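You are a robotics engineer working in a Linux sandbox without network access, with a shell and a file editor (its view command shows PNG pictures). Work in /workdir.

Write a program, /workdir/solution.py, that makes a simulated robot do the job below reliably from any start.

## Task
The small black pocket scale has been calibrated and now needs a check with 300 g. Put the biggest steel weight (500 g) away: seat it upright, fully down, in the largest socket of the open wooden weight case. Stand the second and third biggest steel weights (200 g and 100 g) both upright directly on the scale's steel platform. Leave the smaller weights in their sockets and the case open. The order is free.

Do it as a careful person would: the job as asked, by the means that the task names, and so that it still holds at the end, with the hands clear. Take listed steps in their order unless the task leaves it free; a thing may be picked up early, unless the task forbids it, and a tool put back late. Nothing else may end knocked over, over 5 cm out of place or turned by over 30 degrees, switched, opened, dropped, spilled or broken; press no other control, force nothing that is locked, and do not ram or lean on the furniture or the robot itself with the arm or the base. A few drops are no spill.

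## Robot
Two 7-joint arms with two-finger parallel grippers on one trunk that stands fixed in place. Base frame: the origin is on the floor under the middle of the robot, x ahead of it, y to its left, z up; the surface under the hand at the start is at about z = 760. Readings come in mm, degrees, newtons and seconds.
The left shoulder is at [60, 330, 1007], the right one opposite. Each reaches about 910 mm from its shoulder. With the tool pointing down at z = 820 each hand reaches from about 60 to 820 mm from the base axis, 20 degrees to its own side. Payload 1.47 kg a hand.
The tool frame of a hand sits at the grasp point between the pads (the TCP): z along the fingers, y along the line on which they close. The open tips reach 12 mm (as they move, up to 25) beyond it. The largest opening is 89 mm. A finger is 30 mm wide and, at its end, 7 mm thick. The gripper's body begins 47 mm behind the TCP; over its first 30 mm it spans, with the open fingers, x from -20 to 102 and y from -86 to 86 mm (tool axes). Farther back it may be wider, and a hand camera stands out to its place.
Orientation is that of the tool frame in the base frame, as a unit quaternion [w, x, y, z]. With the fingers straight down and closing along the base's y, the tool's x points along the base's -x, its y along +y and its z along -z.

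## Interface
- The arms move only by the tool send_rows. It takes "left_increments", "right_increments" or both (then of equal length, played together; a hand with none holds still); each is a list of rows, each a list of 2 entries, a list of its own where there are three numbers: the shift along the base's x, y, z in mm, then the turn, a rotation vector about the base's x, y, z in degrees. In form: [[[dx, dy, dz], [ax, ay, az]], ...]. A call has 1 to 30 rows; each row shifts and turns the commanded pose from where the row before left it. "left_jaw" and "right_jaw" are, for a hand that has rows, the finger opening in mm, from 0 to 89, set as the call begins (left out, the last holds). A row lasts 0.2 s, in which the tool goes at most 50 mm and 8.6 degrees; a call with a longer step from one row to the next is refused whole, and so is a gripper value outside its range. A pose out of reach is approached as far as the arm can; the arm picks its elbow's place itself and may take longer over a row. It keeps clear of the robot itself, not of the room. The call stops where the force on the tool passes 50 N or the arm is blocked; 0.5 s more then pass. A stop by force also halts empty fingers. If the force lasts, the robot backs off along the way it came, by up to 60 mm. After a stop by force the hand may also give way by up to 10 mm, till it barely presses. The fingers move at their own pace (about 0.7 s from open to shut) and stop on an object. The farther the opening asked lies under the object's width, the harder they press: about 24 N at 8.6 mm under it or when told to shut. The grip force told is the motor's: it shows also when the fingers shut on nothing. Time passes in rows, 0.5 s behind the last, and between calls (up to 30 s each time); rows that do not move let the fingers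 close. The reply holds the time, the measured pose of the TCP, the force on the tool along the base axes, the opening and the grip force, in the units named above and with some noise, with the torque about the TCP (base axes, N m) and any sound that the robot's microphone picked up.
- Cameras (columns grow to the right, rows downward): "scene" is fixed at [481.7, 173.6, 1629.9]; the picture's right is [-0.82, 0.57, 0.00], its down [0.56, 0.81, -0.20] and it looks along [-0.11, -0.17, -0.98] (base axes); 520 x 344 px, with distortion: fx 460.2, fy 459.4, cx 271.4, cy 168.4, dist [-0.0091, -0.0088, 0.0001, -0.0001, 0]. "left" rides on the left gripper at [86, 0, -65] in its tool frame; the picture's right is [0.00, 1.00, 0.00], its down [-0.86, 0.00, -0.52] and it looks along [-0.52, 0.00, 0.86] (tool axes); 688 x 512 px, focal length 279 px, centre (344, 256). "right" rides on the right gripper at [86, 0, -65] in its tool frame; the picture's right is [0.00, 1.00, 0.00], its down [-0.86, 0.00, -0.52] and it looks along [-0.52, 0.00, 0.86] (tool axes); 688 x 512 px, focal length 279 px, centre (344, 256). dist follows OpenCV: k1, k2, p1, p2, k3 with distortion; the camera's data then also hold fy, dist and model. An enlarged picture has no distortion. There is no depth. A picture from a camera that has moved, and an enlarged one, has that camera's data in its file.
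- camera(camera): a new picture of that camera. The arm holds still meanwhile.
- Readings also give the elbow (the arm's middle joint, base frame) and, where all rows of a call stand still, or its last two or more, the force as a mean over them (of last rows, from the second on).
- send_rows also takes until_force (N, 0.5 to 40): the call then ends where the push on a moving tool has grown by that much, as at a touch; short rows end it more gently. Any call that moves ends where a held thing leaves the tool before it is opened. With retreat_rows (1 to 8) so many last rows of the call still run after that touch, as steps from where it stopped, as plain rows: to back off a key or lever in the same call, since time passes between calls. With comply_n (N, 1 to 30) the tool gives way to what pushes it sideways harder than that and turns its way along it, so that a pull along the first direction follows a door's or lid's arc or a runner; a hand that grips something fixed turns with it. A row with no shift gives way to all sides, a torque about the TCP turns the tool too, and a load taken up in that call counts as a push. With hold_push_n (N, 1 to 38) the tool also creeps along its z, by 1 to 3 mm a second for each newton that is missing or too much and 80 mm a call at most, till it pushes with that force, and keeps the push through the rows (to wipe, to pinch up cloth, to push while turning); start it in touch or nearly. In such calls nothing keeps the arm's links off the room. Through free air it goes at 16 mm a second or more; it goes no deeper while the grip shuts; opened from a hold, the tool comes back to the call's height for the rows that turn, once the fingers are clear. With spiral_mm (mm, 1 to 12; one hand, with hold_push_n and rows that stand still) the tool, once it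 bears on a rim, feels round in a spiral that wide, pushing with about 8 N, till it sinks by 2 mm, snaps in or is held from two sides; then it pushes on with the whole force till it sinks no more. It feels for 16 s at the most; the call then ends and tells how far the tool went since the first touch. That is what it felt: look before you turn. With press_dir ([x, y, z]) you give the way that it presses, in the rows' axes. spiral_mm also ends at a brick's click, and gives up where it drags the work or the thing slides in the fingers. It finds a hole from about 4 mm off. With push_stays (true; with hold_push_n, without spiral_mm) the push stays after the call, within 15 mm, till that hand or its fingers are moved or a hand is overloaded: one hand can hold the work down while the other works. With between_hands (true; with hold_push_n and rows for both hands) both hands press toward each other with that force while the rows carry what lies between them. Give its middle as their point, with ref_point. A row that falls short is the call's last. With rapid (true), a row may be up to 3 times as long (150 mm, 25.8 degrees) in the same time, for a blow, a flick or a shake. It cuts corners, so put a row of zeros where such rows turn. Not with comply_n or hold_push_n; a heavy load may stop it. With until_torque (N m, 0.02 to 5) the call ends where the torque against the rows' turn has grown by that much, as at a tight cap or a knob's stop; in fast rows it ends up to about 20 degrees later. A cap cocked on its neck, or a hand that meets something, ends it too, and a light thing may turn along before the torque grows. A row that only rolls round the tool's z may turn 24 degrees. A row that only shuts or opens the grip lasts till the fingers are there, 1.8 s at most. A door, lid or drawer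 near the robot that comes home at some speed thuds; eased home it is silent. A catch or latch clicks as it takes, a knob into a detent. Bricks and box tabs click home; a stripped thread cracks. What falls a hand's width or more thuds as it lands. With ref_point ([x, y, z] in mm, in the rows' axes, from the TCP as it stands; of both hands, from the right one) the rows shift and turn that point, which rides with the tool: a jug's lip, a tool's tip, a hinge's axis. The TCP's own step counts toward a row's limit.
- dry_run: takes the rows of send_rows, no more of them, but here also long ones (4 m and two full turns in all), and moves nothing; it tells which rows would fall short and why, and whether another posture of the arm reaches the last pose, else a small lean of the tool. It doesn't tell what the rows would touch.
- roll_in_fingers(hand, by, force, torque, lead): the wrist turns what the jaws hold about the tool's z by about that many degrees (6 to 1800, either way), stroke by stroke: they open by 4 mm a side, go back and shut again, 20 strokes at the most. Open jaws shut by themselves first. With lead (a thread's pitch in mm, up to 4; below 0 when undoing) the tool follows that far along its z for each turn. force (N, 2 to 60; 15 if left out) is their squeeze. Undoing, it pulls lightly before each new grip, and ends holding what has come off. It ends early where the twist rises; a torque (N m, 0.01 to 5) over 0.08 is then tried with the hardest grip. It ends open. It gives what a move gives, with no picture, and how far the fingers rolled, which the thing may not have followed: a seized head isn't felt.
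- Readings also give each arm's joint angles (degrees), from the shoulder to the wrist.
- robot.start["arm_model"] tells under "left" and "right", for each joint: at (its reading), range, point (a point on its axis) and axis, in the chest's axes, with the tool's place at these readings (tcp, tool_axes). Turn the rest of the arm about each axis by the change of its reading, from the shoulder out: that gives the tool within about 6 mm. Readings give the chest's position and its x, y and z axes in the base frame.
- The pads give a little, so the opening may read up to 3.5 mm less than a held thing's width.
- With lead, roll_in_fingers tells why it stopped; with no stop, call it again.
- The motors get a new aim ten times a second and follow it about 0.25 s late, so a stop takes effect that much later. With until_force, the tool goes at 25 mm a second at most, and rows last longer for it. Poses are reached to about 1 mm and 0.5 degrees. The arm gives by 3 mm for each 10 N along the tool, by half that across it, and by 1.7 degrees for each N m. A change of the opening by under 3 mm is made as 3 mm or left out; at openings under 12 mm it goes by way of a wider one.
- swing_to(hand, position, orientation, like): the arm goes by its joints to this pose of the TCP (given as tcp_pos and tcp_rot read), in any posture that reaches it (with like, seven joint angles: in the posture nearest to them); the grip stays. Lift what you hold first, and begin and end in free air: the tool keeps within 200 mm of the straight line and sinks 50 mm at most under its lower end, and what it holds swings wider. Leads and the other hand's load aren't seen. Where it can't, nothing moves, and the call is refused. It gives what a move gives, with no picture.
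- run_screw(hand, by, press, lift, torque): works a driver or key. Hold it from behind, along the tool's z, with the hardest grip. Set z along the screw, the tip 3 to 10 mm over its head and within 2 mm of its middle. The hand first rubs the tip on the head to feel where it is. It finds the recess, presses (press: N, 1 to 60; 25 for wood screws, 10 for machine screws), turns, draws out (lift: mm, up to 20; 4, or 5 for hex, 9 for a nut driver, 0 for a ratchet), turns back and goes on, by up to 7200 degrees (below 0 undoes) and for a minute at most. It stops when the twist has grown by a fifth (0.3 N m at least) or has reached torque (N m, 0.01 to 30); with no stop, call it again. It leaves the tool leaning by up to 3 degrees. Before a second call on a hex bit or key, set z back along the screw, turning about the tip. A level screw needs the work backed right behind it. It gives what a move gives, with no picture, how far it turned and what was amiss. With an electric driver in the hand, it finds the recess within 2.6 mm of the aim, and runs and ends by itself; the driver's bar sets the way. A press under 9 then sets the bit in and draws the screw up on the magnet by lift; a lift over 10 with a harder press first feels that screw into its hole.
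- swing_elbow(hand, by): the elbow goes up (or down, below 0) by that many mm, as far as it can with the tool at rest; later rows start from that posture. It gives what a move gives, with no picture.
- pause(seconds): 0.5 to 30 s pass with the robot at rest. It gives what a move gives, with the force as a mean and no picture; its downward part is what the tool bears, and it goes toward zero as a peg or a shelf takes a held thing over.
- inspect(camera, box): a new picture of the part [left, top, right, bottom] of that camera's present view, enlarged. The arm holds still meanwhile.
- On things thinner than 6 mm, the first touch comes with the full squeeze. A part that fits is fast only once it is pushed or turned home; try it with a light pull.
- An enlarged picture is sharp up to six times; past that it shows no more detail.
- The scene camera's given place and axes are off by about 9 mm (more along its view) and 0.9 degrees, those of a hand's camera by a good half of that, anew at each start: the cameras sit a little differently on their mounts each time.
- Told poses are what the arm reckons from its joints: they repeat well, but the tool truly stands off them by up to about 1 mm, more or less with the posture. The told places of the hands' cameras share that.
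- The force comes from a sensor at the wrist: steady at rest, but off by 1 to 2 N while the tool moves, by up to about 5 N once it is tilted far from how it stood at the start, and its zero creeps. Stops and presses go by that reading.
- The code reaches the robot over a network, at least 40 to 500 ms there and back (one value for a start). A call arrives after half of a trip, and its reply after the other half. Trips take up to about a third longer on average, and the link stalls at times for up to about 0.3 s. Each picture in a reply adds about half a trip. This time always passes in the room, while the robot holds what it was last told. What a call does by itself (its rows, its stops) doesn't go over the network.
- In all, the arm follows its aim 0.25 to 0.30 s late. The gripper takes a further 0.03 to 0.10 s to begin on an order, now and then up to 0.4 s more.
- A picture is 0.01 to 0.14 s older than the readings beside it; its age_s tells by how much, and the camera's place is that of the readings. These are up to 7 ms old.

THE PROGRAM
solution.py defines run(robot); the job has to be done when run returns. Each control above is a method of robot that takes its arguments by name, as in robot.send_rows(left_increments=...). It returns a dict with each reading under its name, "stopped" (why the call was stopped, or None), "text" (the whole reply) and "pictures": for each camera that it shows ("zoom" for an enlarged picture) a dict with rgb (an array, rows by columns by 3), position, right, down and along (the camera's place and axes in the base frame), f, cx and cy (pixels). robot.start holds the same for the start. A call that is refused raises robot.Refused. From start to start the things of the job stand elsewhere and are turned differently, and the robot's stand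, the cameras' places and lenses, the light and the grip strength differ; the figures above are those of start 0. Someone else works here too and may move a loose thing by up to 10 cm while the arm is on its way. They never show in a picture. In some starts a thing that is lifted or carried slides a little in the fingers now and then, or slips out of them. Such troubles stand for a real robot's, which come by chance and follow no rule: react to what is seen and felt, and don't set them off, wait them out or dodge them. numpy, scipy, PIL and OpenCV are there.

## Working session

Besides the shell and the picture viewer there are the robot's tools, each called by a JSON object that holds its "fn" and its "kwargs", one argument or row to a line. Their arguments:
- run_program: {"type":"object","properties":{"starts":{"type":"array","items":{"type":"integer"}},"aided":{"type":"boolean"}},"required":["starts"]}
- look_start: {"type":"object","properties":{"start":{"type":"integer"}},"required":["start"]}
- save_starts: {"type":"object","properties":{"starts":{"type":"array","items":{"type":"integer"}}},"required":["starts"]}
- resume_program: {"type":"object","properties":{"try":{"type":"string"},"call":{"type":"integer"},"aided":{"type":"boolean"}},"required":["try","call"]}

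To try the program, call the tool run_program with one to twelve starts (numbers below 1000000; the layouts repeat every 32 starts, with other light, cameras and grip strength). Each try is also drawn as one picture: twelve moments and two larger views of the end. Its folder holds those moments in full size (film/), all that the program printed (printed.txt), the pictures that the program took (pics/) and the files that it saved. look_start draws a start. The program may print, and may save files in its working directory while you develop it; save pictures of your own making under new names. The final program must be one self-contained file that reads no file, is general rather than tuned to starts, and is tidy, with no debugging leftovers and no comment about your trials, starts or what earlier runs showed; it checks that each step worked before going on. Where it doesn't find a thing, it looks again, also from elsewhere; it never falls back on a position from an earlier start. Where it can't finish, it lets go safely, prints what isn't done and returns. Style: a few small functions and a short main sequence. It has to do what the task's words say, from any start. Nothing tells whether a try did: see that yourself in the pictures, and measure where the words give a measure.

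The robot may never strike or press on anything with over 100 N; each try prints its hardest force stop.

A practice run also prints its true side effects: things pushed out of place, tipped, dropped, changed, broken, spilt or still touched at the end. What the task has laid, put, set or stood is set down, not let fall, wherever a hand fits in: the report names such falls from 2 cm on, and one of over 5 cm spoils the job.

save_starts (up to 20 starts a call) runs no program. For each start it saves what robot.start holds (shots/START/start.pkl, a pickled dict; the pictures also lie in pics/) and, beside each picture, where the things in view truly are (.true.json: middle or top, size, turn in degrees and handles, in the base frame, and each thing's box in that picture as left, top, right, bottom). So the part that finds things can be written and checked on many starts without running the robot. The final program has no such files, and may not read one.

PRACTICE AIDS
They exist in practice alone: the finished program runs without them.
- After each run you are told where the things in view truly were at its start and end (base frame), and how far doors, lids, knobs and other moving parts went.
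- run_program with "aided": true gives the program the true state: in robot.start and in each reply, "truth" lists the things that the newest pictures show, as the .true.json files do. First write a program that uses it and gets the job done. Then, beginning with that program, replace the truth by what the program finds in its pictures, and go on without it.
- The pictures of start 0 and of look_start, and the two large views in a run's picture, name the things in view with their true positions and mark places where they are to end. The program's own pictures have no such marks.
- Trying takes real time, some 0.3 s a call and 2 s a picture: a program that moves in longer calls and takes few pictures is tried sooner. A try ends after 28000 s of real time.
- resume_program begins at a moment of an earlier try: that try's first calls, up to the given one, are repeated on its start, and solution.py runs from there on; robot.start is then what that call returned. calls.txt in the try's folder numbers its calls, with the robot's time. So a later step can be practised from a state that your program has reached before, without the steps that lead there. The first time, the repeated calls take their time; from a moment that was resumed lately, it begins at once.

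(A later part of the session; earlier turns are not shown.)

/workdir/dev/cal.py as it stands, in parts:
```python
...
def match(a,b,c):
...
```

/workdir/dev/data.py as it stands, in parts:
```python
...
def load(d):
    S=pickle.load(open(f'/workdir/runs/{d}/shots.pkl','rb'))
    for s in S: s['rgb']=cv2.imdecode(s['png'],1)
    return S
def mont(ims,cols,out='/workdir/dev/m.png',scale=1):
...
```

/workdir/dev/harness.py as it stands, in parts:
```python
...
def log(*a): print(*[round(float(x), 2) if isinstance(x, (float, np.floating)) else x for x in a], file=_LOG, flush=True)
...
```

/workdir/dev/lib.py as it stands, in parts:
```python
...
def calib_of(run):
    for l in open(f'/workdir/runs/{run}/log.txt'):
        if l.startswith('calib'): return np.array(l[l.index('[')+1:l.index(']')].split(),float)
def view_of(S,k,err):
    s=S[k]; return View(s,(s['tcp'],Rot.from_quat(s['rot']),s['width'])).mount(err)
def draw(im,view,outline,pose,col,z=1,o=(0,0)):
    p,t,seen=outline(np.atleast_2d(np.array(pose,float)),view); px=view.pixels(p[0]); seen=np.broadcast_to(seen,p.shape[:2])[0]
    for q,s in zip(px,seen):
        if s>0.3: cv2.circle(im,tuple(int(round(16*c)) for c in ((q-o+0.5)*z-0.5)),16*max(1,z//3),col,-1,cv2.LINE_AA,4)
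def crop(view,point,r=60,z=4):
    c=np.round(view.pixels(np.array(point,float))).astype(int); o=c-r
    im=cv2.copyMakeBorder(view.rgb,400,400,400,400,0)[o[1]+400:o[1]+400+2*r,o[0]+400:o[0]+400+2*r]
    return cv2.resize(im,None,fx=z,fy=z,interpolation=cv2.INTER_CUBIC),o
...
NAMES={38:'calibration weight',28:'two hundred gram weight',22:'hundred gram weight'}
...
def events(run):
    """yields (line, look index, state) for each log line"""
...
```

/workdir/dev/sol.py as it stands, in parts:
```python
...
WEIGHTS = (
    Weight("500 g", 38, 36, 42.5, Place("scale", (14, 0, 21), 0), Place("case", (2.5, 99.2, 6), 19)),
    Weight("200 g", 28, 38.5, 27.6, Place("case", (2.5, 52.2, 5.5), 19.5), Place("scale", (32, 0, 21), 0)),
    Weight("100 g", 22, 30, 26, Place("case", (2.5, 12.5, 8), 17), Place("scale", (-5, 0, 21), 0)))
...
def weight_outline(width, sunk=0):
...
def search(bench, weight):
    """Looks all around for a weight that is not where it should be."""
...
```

```bash
cd /workdir/dev; cat > rep2.py <<'EOF'
import sys,glob,re
for d in sorted(glob.glob(f'/workdir/runs/{sys.argv[1]}*'),key=lambda d:int(d.split('start')[1])):
    L=open(d+'/log.txt').read().splitlines(); print('==',d.split('/')[-1]); T={}
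    for l in L:
        m=re.match(r'\s+TRUE (\w+).*?(\[.*)',l)
        if m: T[{'calibration':'500','two':'200','hundred':'100'}.get(m[1],m[1])]=re.sub(r'\s+',' ',m[2]).replace('. ',' ').replace('.]',']')
        l=re.sub(r'\s+',' ',l)
        if l.startswith('search'): print('  ',l,'| true',T.get(l.split()[1]))
        elif re.search(r'^(TROUBLE|STOPPED|DROP|Trace|\w+Error)|REFUSED',l): print('  ',l[:150])
        elif l.startswith('grasp') and not re.match(r'grasp 2.5 \[-(15|20)\. +-?0\.',l): print('  ',l[:120])
        elif l.startswith('carry') and float(l.split()[1])>45: print('  ',l)
EOF
python rep2.py 019
```

```text
== 019_start3
   DROP 38 [444.7, 42.3, 907.8]
   TROUBLE 500 g it slipped in the fingers
   search 500 g [433.37 87.07 809.4 39.86 0.78] 0.43 | true [448 9 779] 0.0 90
   search 500 g [445.02 8.53 777.14 1.34 -91.64] 0.47 | true [448 9 779] 0.0 90
   grasp 2.5 [-15. -89.16 0. ] [-0.05 3.71 14.48] 52 38
   TROUBLE 500 g it was not there at the last look
   search 500 g [516.05 14.69 778.75 -9.47 89.11] 0.52 | true [516 15 779] -174.0 90
   grasp 2.5 [-15. -83.93 0. ] [-1.01 9.52 14.53] 52 38
   DROP 38 [474.8, 20.8, 862.9]
   TROUBLE 500 g it slipped in the fingers
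   search 500 g [488. 11.87 777.8 -52.1 74.2 ] 0.54 | true [487 12 779] -145.0 90
   grasp 2.5 [-15. -54.93 0. ] [-5.4 7.69 14.43] 52 38
   search 500 g [434.99 17.56 777.62 -89.57 0.47] 0.59 | true [434 18 779] -90.0 90
   grasp 2.5 [-120. 0.3 -180. ] [-21.23 0.11 15.31] 52 38
   carry 51.84 0
   TROUBLE 500 g the case was not where it had been
   carry 129.09 0
   DROP 28 [409.9, -2.5, 911.3]
   TROUBLE 200 g it slipped in the fingers
   search 200 g [401.73 31.3 773.54 -21.36 90.1 ] 0.46 | true [400 30 774] -166.0 90
   grasp 2.5 [ 0. -76.67 0. ] [-0.41 1.74 14.92] 42 28
   search 200 g [438.28 19.71 772.34 -90.27 1.78] 0.49 | true [437 19 774] -90.0 90
   grasp 2.5 [-120. 1.13 -180. ] [-20.36 0.4 20.43] 42 28
   DROP 22 [385.7, -138.2, 903.6]
   TROUBLE 100 g it slipped in the fingers
   search 100 g [ 413.32 -171.45 806.65 36.43 4.45] 0.45 | true [ 698 -137 11] -83.0 90
   grasp 2.5 [20. 6.96 0. ] [ 5.29 0.65 25.58] 36 22
   TROUBLE 100 g it was not there at the last look
   search 100 g [ 548.93 -196.16 793.54 29.49 -0.12] 0.52 | true [ 698 -137 11] -83.0 90
   grasp 2.5 [ 0. -0.24 0. ] [ 5.15 -0.02 24.11] 36 22
   TROUBLE 100 g it was not there at the last look
   search 100 g [ 447.26 -158.43 799.87 59.69 -1.37] 0.46 | true [ 698 -137 11] -83.0 90
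   TROUBLE 100 g the fingers find no room around it
   search 100 g [ 542.52 -266.24 800.6 30.14 -0.6 ] 0.59 | true [ 698 -137 11] -83.0 90
   grasp 2.5 [ 0. -1.13 0. ] [ 5.23 -0.1 24. ] 36 22
   TROUBLE 100 g it was not there at the last look
   search 100 g [ 445.63 -163.88 803.28 57.68 -2.89] 0.49 | true [ 698 -137 11] -83.0 90
   TROUBLE 100 g the fingers find no room around it
   search 100 g [ 542.54 -271.46 802.01 29. -0.28] 0.55 | true [ 698 -137 11] -83.0 90
   grasp 2.5 [ 0. -0.56 0. ] [ 5.09 -0.05 24.19] 36 22
   TROUBLE 100 g it was not there at the last look
   search 100 g [ 434.24 -162.39 806.32 -28.72 -9.61] 0.49 | true [ 698 -137 11] -83.0 90
   grasp 0.5 [-180. -18.49 180. ] [-4.97 -1.66 23.98] 36 22
   TROUBLE 100 g it was not there at the last look
   search 100 g [544.08 -50.48 793.01 29.65 1.18] 0.56 | true [ 698 -137 11] -83.0 90
   grasp 2.5 [0. 2.27 0. ] [ 5.17 0.21 24.08] 36 22
   TROUBLE 100 g it was not there at the last look
   search 100 g [ 446.05 -151.28 798.74 59.87 2.6 ] 0.49 | true [ 698 -137 11] -83.0 90
   grasp 2.5 [0. 2.49 0. ] [ 5.85 0.25 18.39] 26 22
   TROUBLE 100 g it was not there at the last look
   search 100 g [ 542.47 -258.88 801.02 29.48 -0.84] 0.53 | true [ 698 -137 11] -83.0 90
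   grasp 2.5 [ 0. -1.63 0. ] [12.15 -0.35 24.11] 36 22
   TROUBLE 100 g it was not there at the last look
   search 100 g [ 433.97 -160.66 805.68 -28.63 -5.33] 0.47 | true [ 698 -137 11] -83.0 90
   grasp 0.5 [-30. 10.55 0. ] [-13. -2.42 23.26] 36 22
   TROUBLE 100 g it was not there at the last look
   search 100 g [543.94 -49.74 793.43 26.93 2.59] 0.56 | true [ 698 -137 11] -83.0 90
   grasp 2.5 [0. 5.48 0. ] [ 4.83 0.46 24.5 ] 36 22
   TROUBLE 100 g it was not there at the last look
   search 100 g [ 446.01 -151.54 798.74 59.7 2.81] 0.49 | true [ 698 -137 11] -83.0 90
   grasp 2.5 [0. 2.7 0. ] [ 5.86 0.28 18.42] 26 22
   TROUBLE 100 g it was not there at the last look
   search 100 g [ 542.59 -260.15 801.36 29.42 0.44] 0.51 | true [ 698 -137 11] -83.0 90
   grasp 2.5 [0. 0.85 0. ] [12.14 0.18 24.12] 36 22
   TROUBLE 100 g it was not there at the last look
   search 100 g [ 434.83 -160.65 804.7 -27.78 -6.47] 0.5 | true [ 698 -137 11] -83.0 90
   grasp 0.5 [-30. 13.11 0. ] [-12.77 -2.97 23.32] 26 22
   TROUBLE 100 g it was not there at the last look
   search 100 g [544.29 -47.89 792.71 29.53 0.07] 0.6 | true [ 698 -137 11] -83.0 90
   grasp 2.5 [0. 0.13 0. ] [ 5.16 0.01 24.1 ] 36 22
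   TROUBLE 100 g it was not there at the last look
   search 100 g [465.91 72.31 797.69 65.26 -6.21] 0.5 | true [ 698 -137 11] -83.0 90
   TROUBLE 100 g the fingers find no room around it
   search 100 g [457.93 80.26 794.01 98.25 -11.79] 0.53 | true [ 698 -137 11] -83.0 90
   grasp 2.5 [ 0. 83.16 0. ] [-0.83 -6.95 15. ] 52.28 38.28
   TROUBLE 100 g it was not there at the last look
   search 100 g [456.78 80.81 794.02 99.45 -12.93] 0.52 | true [ 698 -137 11] -83.0 90
   grasp 2.5 [ 0. 82.59 0. ] [-0.9 -6.94 15. ] 52.28 38.28
   TROUBLE 100 g it was not there at the last look
   STOPPED the 100 g weight could not be brought to its place
== 019_start8
   DROP 38 [576.7, 44.3, 908.2]
   TROUBLE 500 g it slipped in the fingers
   search 500 g [581.7 1.17 779.88 1.76 -91.26] 0.57 | true [582 1 779] 180.0 90
   grasp 2.5 [-15. -88.9 0. ] [-0.07 3.64 14.48] 52 38
   TROUBLE 500 g it was not there at the last look
   search 500 g [520.48 9.14 778.33 -32.75 82.9 ] 0.49 | true [520 8 779] 21.0 90
   grasp 2.5 [-15. -68.44 0. ] [-3.55 8.98 14.58] 52 38
   search 500 g [564.48 9.08 779.3 -89.4 0.64] 0.57 | true [565 9 779] 89.0 90
   grasp 2.5 [-120. 0.41 -180. ] [-21.24 0.15 15.21] 52 38
   carry 50.14 0
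   TROUBLE 500 g it did not go down in its place
   DROP 38 [557.9, -79.3, 906.3]
   TROUBLE 500 g it slipped in the fingers
   search 500 g [570.42 -77.6 814.2 -37.86 8.83] 0.55 | true [563 -77 811] -58.0 23
   grasp 2.5 [-160. 13.13 180. ] [-12.64 2.95 23.83] 52 38
   TROUBLE 500 g it was not there at the last look
   search 500 g [568.04 -76.92 814.52 -35.74 6.94] 0.56 | true [563 -77 811] -58.0 23
   grasp 2.5 [-160. 10.99 180. ] [-12.4 2.41 24.26] 52 38
   carry 47.0 2
   TROUBLE 500 g it did not go down in its place
   TROUBLE 500 g it did not go down in its place
   TROUBLE 500 g it did not go down in its place
   search 500 g [578.09 11.27 793.37 -0.3 0.39] 0.77 | true [578 11 793] 136.0 0
   DROP 28 [557.3, -126.9, 911.2]
   TROUBLE 200 g it slipped in the fingers
   search 200 g [ 571.49 -126.3 791.08 2.98 0. ] 0.54 | true [ 573 -127 790] -114.0 0
   DROP 28 [520.4, -44.9, 909.9]
   TROUBLE 200 g it slipped in the fingers
   search 200 g [518.7 -54.8 785.04 -0.42 0.58] 0.62 | true [519 -56 784] -113.0 0
   DROP 22 [514.8, -80.8, 903.2]
   TROUBLE 100 g it slipped in the fingers
   search 100 g [ 573.6 -165.65 804.13 30.31 -2.15] 0.56 | true [ 432 -172 771] 32.0 90
   grasp 2.5 [ 0. -4.06 0. ] [ 5.24 -0.37 23.96] 26 22
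   TROUBLE 100 g it was not there at the last look
   search 100 g [ 676.44 -292.49 791.84 29.08 -1.11] 0.53 | true [ 432 -172 771] 32.0 90
   grasp 2.5 [ 0. -2.18 0. ] [ 5.1 -0.19 24.17] 36 22
   TROUBLE 100 g it was not there at the last look
   search 100 g [ 784.61 -354.75 769.73 90.91 -2.43] 0.52 | true [ 432 -172 771] 32.0 90
   grasp 2.5 [-15. -1.53 0. ] [ 1.89 -0.05 21.53] 36 22
   TROUBLE 100 g the fingers did not close on it
   search 100 g [ 733.93 -253.14 771.26 36.83 103.9 ] 0.55 | true [ 432 -172 771] 32.0 90
   grasp 2.5 [180. 19.52 180. ] [ 0. -0. 15.] 52.28 38.28
   TROUBLE 100 g it was not there at the last look
   search 100 g [ 784.26 -369.21 771.24 95.48 -4.62] 0.48 | true [ 432 -172 771] 32.0 90
   grasp 2.5 [-15. -2.77 0. ] [ 1.13 -0.05 20.03] 36 22
   TROUBLE 100 g the fingers did not get around it
   search 100 g [ 727.44 -242.23 769.38 -110.31 19.41] 0.54 | true [ 432 -172 771] 32.0 90
   TROUBLE 100 g the fingers find no room around it
   search 100 g [ 780.58 -367.89 775.86 97.69 -1.96] 0.48 | true [ 432 -172 771] 32.0 90
   grasp 2.5 [-15. -1.15 0. ] [-5.96 0.12 17.56] 36 22
   TROUBLE 100 g the fingers did not get around it
   search 100 g [ 726.56 -244.55 769.53 -111.27 2.78] 0.58 | true [ 432 -172 771] 32.0 90
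   TROUBLE 100 g the fingers find no room around it
   search 100 g [ 781.35 -368.27 775.51 98.89 -4.95] 0.5 | true [ 432 -172 771] 32.0 90
   grasp 2.5 [-15. -2.87 0. ] [-6.16 0.31 17.17] 36 22
   TROUBLE 100 g the fingers did not get around it
   search 100 g [ 727. -243.86 768.95 -113.01 9.24] 0.61 | true [ 432 -172 771] 32.0 90
   TROUBLE 100 g the fingers find no room around it
   search 100 g [ 781.29 -368.61 775.77 97.17 -6.49] 0.49 | true [ 432 -172 771] 32.0 90
   grasp 2.5 [-15. -3.82 0. ] [-5.9 0.39 17.66] 36 22
   TROUBLE 100 g the fingers did not get around it
   search 100 g [ 727.29 -243.88 768.95 -113.01 11.88] 0.59 | true [ 432 -172 771] 32.0 90
   TROUBLE 100 g the fingers find no room around it
   search 100 g [ 782.72 -368.53 775.68 99.05 -6.51] 0.47 | true [ 432 -172 771] 32.0 90
   grasp 2.5 [-15. -3.76 0. ] [-6.19 0.41 17.09] 36 22
   TROUBLE 100 g the fingers did not get around it
   search 100 g [ 726.08 -244.78 770.11 -110.68 -0.79] 0.6 | true [ 432 -172 771] 32.0 90
   grasp 0.5 [-180. -0.41 180. ] [ 1.66 0.01 15.63] 36 22
   TROUBLE 100 g it was not there at the last look
   search 100 g [ 782.17 -368.64 775.84 98.54 -5.08] 0.5 | true [ 432 -172 771] 32.0 90
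   grasp 2.5 [-15. -2.95 -0. ] [-6.1 0.31 17.27] 36 22
   TROUBLE 100 g the fingers did not get around it
   search 100 g [ 726.87 -244.42 769.53 -113.01 11.75] 0.58 | true [ 432 -172 771] 32.0 90
   TROUBLE 100 g the fingers find no room around it
   search 100 g [ 785.88 -374.79 771.92 86.49 -3.33] 0.4 | true [ 432 -172 771] 32.0 90
   search 100 g [ 568.28 -178.89 810.11 54.88 0.42] 0.44 | true [ 432 -172 771] 32.0 90
   search 100 g [ 578.13 -165.19 801.89 61.08 -0.33] 0.5 | true [ 432 -172 771] 32.0 90
   TROUBLE 100 g the fingers find no room around it
   search 100 g [ 676.62 -292.39 791.05 29.92 -0.73] 0.5 | true [ 432 -172 771] 32.0 90
   grasp 2.5 [ 0. -1.39 0. ] [ 5.2 -0.13 24.04] 36 22
   TROUBLE 100 g it was not there at the last look
   search 100 g [ 576.45 -173.08 802.32 59.51 -8.78] 0.43 | true [ 432 -172 771] 32.0 90
   search 100 g [ 576.81 -161.88 800.63 48.44 -1.08] 0.47 | true [ 432 -172 771] 32.0 90
   grasp 0.5 [-15. -1.28 0. ] [ 0.78 -0.02 18.62] 26 22
   TROUBLE 100 g it was not there at the last look
   STOPPED the 100 g weight could not be brought to its place
== 019_start12
   DROP 38 [578.2, 191.0, 908.9]
   TROUBLE 500 g it slipped in the fingers
   search 500 g [580.08 196.27 814.42 -0.22 -6.46] 0.77 | true [580 197 814] -90.0 6
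   DROP 38 [575.5, 174.4, 908.0]
   TROUBLE 500 g it slipped in the fingers
   search 500 g [579.21 146.76 779.95 -0.79 -90.33] 0.68 | true [580 148 779] 180.0 90
   grasp 2.5 [ 165. -89.5 -180. ] [ 0.03 3.49 14.49] 52 38
   carry 54.07 0
   search 500 g [563.19 140.23 779.37 -89.48 -0.1 ] 0.7 | true [564 143 779] 51.0 91
   grasp 2.5 [-120. -0.06 180. ] [-21.23 -0.02 15.26] 52 38
   carry 50.77 2
   TROUBLE 500 g it did not go down in its place
   DROP 28 [564.0, 167.7, 910.9]
   TROUBLE 200 g it slipped in the fingers
   search 200 g [483.65 224.54 782.31 57.11 -0.56] 0.52 | true [645 107 774] -50.0 90
   grasp 2.5 [40. -0.56 -0. ] [14.19 -0.14 22.4 ] 42 28
   TROUBLE 200 g it was not there at the last look
   search 200 g [598.55 173.29 784.89 -1.79 101.93] 0.47 | true [645 107 774] -50.0 90
   grasp 2.5 [-15. -88.99 -0. ] [ 0. -0.17 15.73] 42 28
   TROUBLE 200 g it was not there at the last look
   search 200 g [584.32 211.65 800.74 45.28 -1.16] 0.51 | true [645 107 774] -50.0 90
   grasp 2.5 [20. -1.47 -0. ] [13.14 -0.34 22.03] 42 28
   TROUBLE 200 g it was not there at the last look
   search 200 g [647.02 105.14 772.56 68.12 58.13] 0.52 | true [645 107 774] -50.0 90
   TROUBLE 200 g the fingers find no room around it
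   search 200 g [561.69 -5.79 808.33 53.3 0.28] 0.55 | true [645 107 774] -50.0 90
   TROUBLE 200 g the fingers find no room around it
   search 200 g [681.9 -22.98 781.07 34.21 -0.31] 0.51 | true [645 107 774] -50.0 90
   TROUBLE 200 g the fingers find no room around it
   search 200 g [569.69 -3.8 805.57 60.11 -1.22] 0.66 | true [645 107 774] -50.0 90
   TROUBLE 200 g the fingers find no room around it
   search 200 g [682.8 -23.6 784.23 31.98 -0.93] 0.49 | true [645 107 774] -50.0 90
   TROUBLE 200 g the fingers find no room around it
   search 200 g [568.93 16.27 806.8 60.11 0.48] 0.71 | true [645 107 774] -50.0 90
   TROUBLE 200 g the fingers find no room around it
   search 200 g [679.59 64.33 787.1 31.42 0.28] 0.49 | true [645 107 774] -50.0 90
   grasp 2.5 [180. -0.52 180. ] [ 5.62 0.05 24.19] 42 28
   TROUBLE 200 g it was not there at the last look
   search 200 g [567.98 1.69 807.42 60.65 0.36] 0.56 | true [645 107 774] -50.0 90
   TROUBLE 200 g the fingers find no room around it
   search 200 g [569.03 8.58 807.96 39.43 -0.07] 0.48 | true [645 107 774] -50.0 90
   grasp 0.5 [-15. -0.1 0. ] [ 1.24 -0. 20.71] 32 28
   TROUBLE 200 g the fingers did not close on it
   search 200 g [570.62 8.52 806.84 38.62 -0.81] 0.48 | true [645 107 774] -50.0 90
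   grasp 0.5 [-15. -1.2 0. ] [ 1.22 -0.03 20.87] 32 28
   TROUBLE 200 g the fingers did not close on it
   search 200 g [570.09 24.42 807.41 38.92 -0.94] 0.5 | true [645 107 774] -50.0 90
   TROUBLE 200 g the fingers find no room around it
   search 200 g [564. 23.1 812.22 41.03 0.27] 0.5 | true [645 107 774] -50.0 90
   TROUBLE 200 g the fingers find no room around it
   search 200 g [678.76 62. 782.39 31.59 -1.72] 0.49 | true [645 107 774] -50.0 90
   grasp 2.5 [180. 3.11 180. ] [12.62 -0.69 24.16] 42 28
   TROUBLE 200 g it was not there at the last look
   search 200 g [602.42 196.97 803.63 52.48 0.06] 0.57 | true [645 107 774] -50.0 90
   grasp 2.5 [20. 0.07 0. ] [13.6 0.02 20.6 ] 42 28
   TROUBLE 200 g the fingers did not close on it
   search 200 g [646.3 106.04 774.35 67.95 57.89] 0.53 | true [645 107 774] -50.0 90
   TROUBLE 200 g the fingers find no room around it
   search 200 g [561.65 12.36 808.98 53.87 0.79] 0.54 | true [645 107 774] -50.0 90
   TROUBLE 200 g the fingers find no room around it
   STOPPED the 200 g weight could not be brought to its place
== 019_start16
   DROP 38 [667.9, -90.5, 898.0]
   TROUBLE 500 g it slipped in the fingers
   search 500 g [677.41 -93.78 813.05 46.4 -4.21] 0.61 | true [680 -93 810] -99.0 16
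   grasp 2.5 [ 0. -5.18 0. ] [ 7.17 -0.65 21.81] 42 38
   TROUBLE 500 g it was not there at the last look
   search 500 g [677.75 -93.86 812.92 47. -3.62] 0.61 | true [680 -93 810] -99.0 16
   grasp 2.5 [ 0. -4.41 0. ] [ 7.19 -0.55 21.69] 42 38
   TROUBLE 500 g it was not there at the last look
   search 500 g [677.55 -93.68 813.05 46.16 -4.12] 0.59 | true [680 -93 810] -99.0 16
   grasp 2.5 [ 0. -5.09 0. ] [ 7.17 -0.64 21.86] 42 38
   TROUBLE 500 g it was not there at the last look
   search 500 g [677.59 -93.67 812.96 46.82 -3.47] 0.57 | true [680 -93 810] -99.0 16
   grasp 2.5 [ 0. -4.24 0. ] [ 7.19 -0.53 21.74] 42 38
   TROUBLE 500 g it was not there at the last look
   search 500 g [677.25 -93.91 813.29 44.79 -4.13] 0.58 | true [680 -93 810] -99.0 16
   grasp 2.5 [ 0. -5.27 0. ] [ 7.12 -0.66 22.15] 42 38
   TROUBLE 500 g it was not there at the last look
   search 500 g [677.21 -92.58 813.04 47.29 -7.36] 0.56 | true [680 -93 810] -99.0 16
   grasp 2.5 [ 0. -8.85 0. ] [ 0.23 -0.04 21.54] 42 38
   carry 64.91 0
   DROP 38 [677.1, -94.4, 924.2]
   TROUBLE 500 g it slipped in the fingers
   search 500 g [707.49 -44.58 779.17 16.42 -95.36] 0.47 | true [683 -92 811] -101.0 24
   TROUBLE 500 g the fingers find no room around it
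   search 500 g [682.12 -90.78 813.92 43.89 -12.82] 0.51 | true [683 -92 811] -101.0 24
   grasp 0.5 [-120. 16.29 -180. ] [-12.24 3.58 7.73] 42 38
   carry 78.07 0
   TROUBLE 500 g the arm fell short
   carry 103.03 0
   TROUBLE 500 g the arm fell short
   carry 126.06 0
   TROUBLE 500 g the arm fell short
   carry 138.37 0
   TROUBLE 500 g the arm fell short
   carry 149.36 0
   TROUBLE 500 g the arm fell short
   carry 191.76 0
   TROUBLE 500 g the arm fell short
   search 500 g [632.67 -39.6 778.57 -89.2 -6.78] 0.63 | true [632 -39 779] 95.0 90
   grasp 2.5 [-120. -4.35 180. ] [-24.67 -1.88 9.18] 52 38
   carry 51.94 0
   TROUBLE 500 g it was not upright over its place
   carry 49.05 0
   TROUBLE 500 g it did not go down in its place
   TROUBLE 500 g it did not go down in its place
   search 500 g [681.23 -1.98 793.47 -0.42 0.03] 0.92 | true [680 -2 793] -118.0 0
   grasp 2.5 [-20. -1.07 -0. ] [-5.13 0.1 26.53] 52 38
   TROUBLE 500 g it did not go down in its place
   STOPPED the 500 g weight could not be brought to its place
```

```bash
cd /workdir/dev; cat > t16.py <<'EOF'
from lib import *
import pickle
cases=[]
for d in sorted(glob.glob('/workdir/runs/019_*'))+['/workdir/runs/016_start30']:
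    run=d.split('/')[-1]; S=data.load(run); err=calib_of(run)
    for l,k,b in events(run):
        if l.startswith('search'):
            w=[w for w in WEIGHTS if w.name==l[7:12]][0]; p=np.array(l[l.index('[')+1:l.index(']')].split(),float)
            ts=[S[j]['truth'][NAMES[w.width]] for j in (k-2,k-1,k)]
            if norm(ts[0]['c']-ts[2]['c'])<2 and norm(p[:3]-ts[2]['c'])<4 and ts[2]['tilt']>80: cases.append((run,k,w.width,p,float(l.split()[-1])))
ims=[]
for run,k,D,p,s in cases[:12]:
    S=data.load(run); err=calib_of(run); print(run,k,D,p,s)
    for j in (k-1,k):
        v=view_of(S,j,err); r=int(D*1.15*279/norm(v.origin-p[:3])); z=max(1,round(110/r)); im,o=crop(v,p[:3],r,z)
        if j==k: im2=im.copy(); draw(im2,v,weight_outline(D),p,(0,255,0),z,o)
        ims.append(cv2.resize(im,(220,220)))
    ims.append(cv2.resize(im2,(220,220)))
data.mont(ims,6)
EOF
python t16.py
```

```text
019_start12 16 38 [579.21 146.76 779.95  -0.79 -90.33] 0.68
019_start12 22 38 [563.19 140.23 779.37 -89.48  -0.1 ] 0.7
019_start12 46 28 [647.02 105.14 772.56  68.12  58.13] 0.52
019_start12 93 28 [646.3  106.04 774.35  67.95  57.89] 0.53
019_start16 50 38 [632.67 -39.6  778.57 -89.2   -6.78] 0.63
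019_start3 14 38 [445.02   8.53 777.14   1.34 -91.64] 0.47
019_start3 18 38 [516.05  14.69 778.75  -9.47  89.11] 0.52
019_start3 23 38 [488.    11.87 777.8  -52.1   74.2 ] 0.54
019_start3 29 38 [434.99  17.56 777.62 -89.57   0.47] 0.59
019_start3 42 28 [401.73  31.3  773.54 -21.36  90.1 ] 0.46
019_start3 48 28 [438.28  19.71 772.34 -90.27   1.78] 0.49
019_start8 11 38 [581.7    1.17 779.88   1.76 -91.26] 0.57
```

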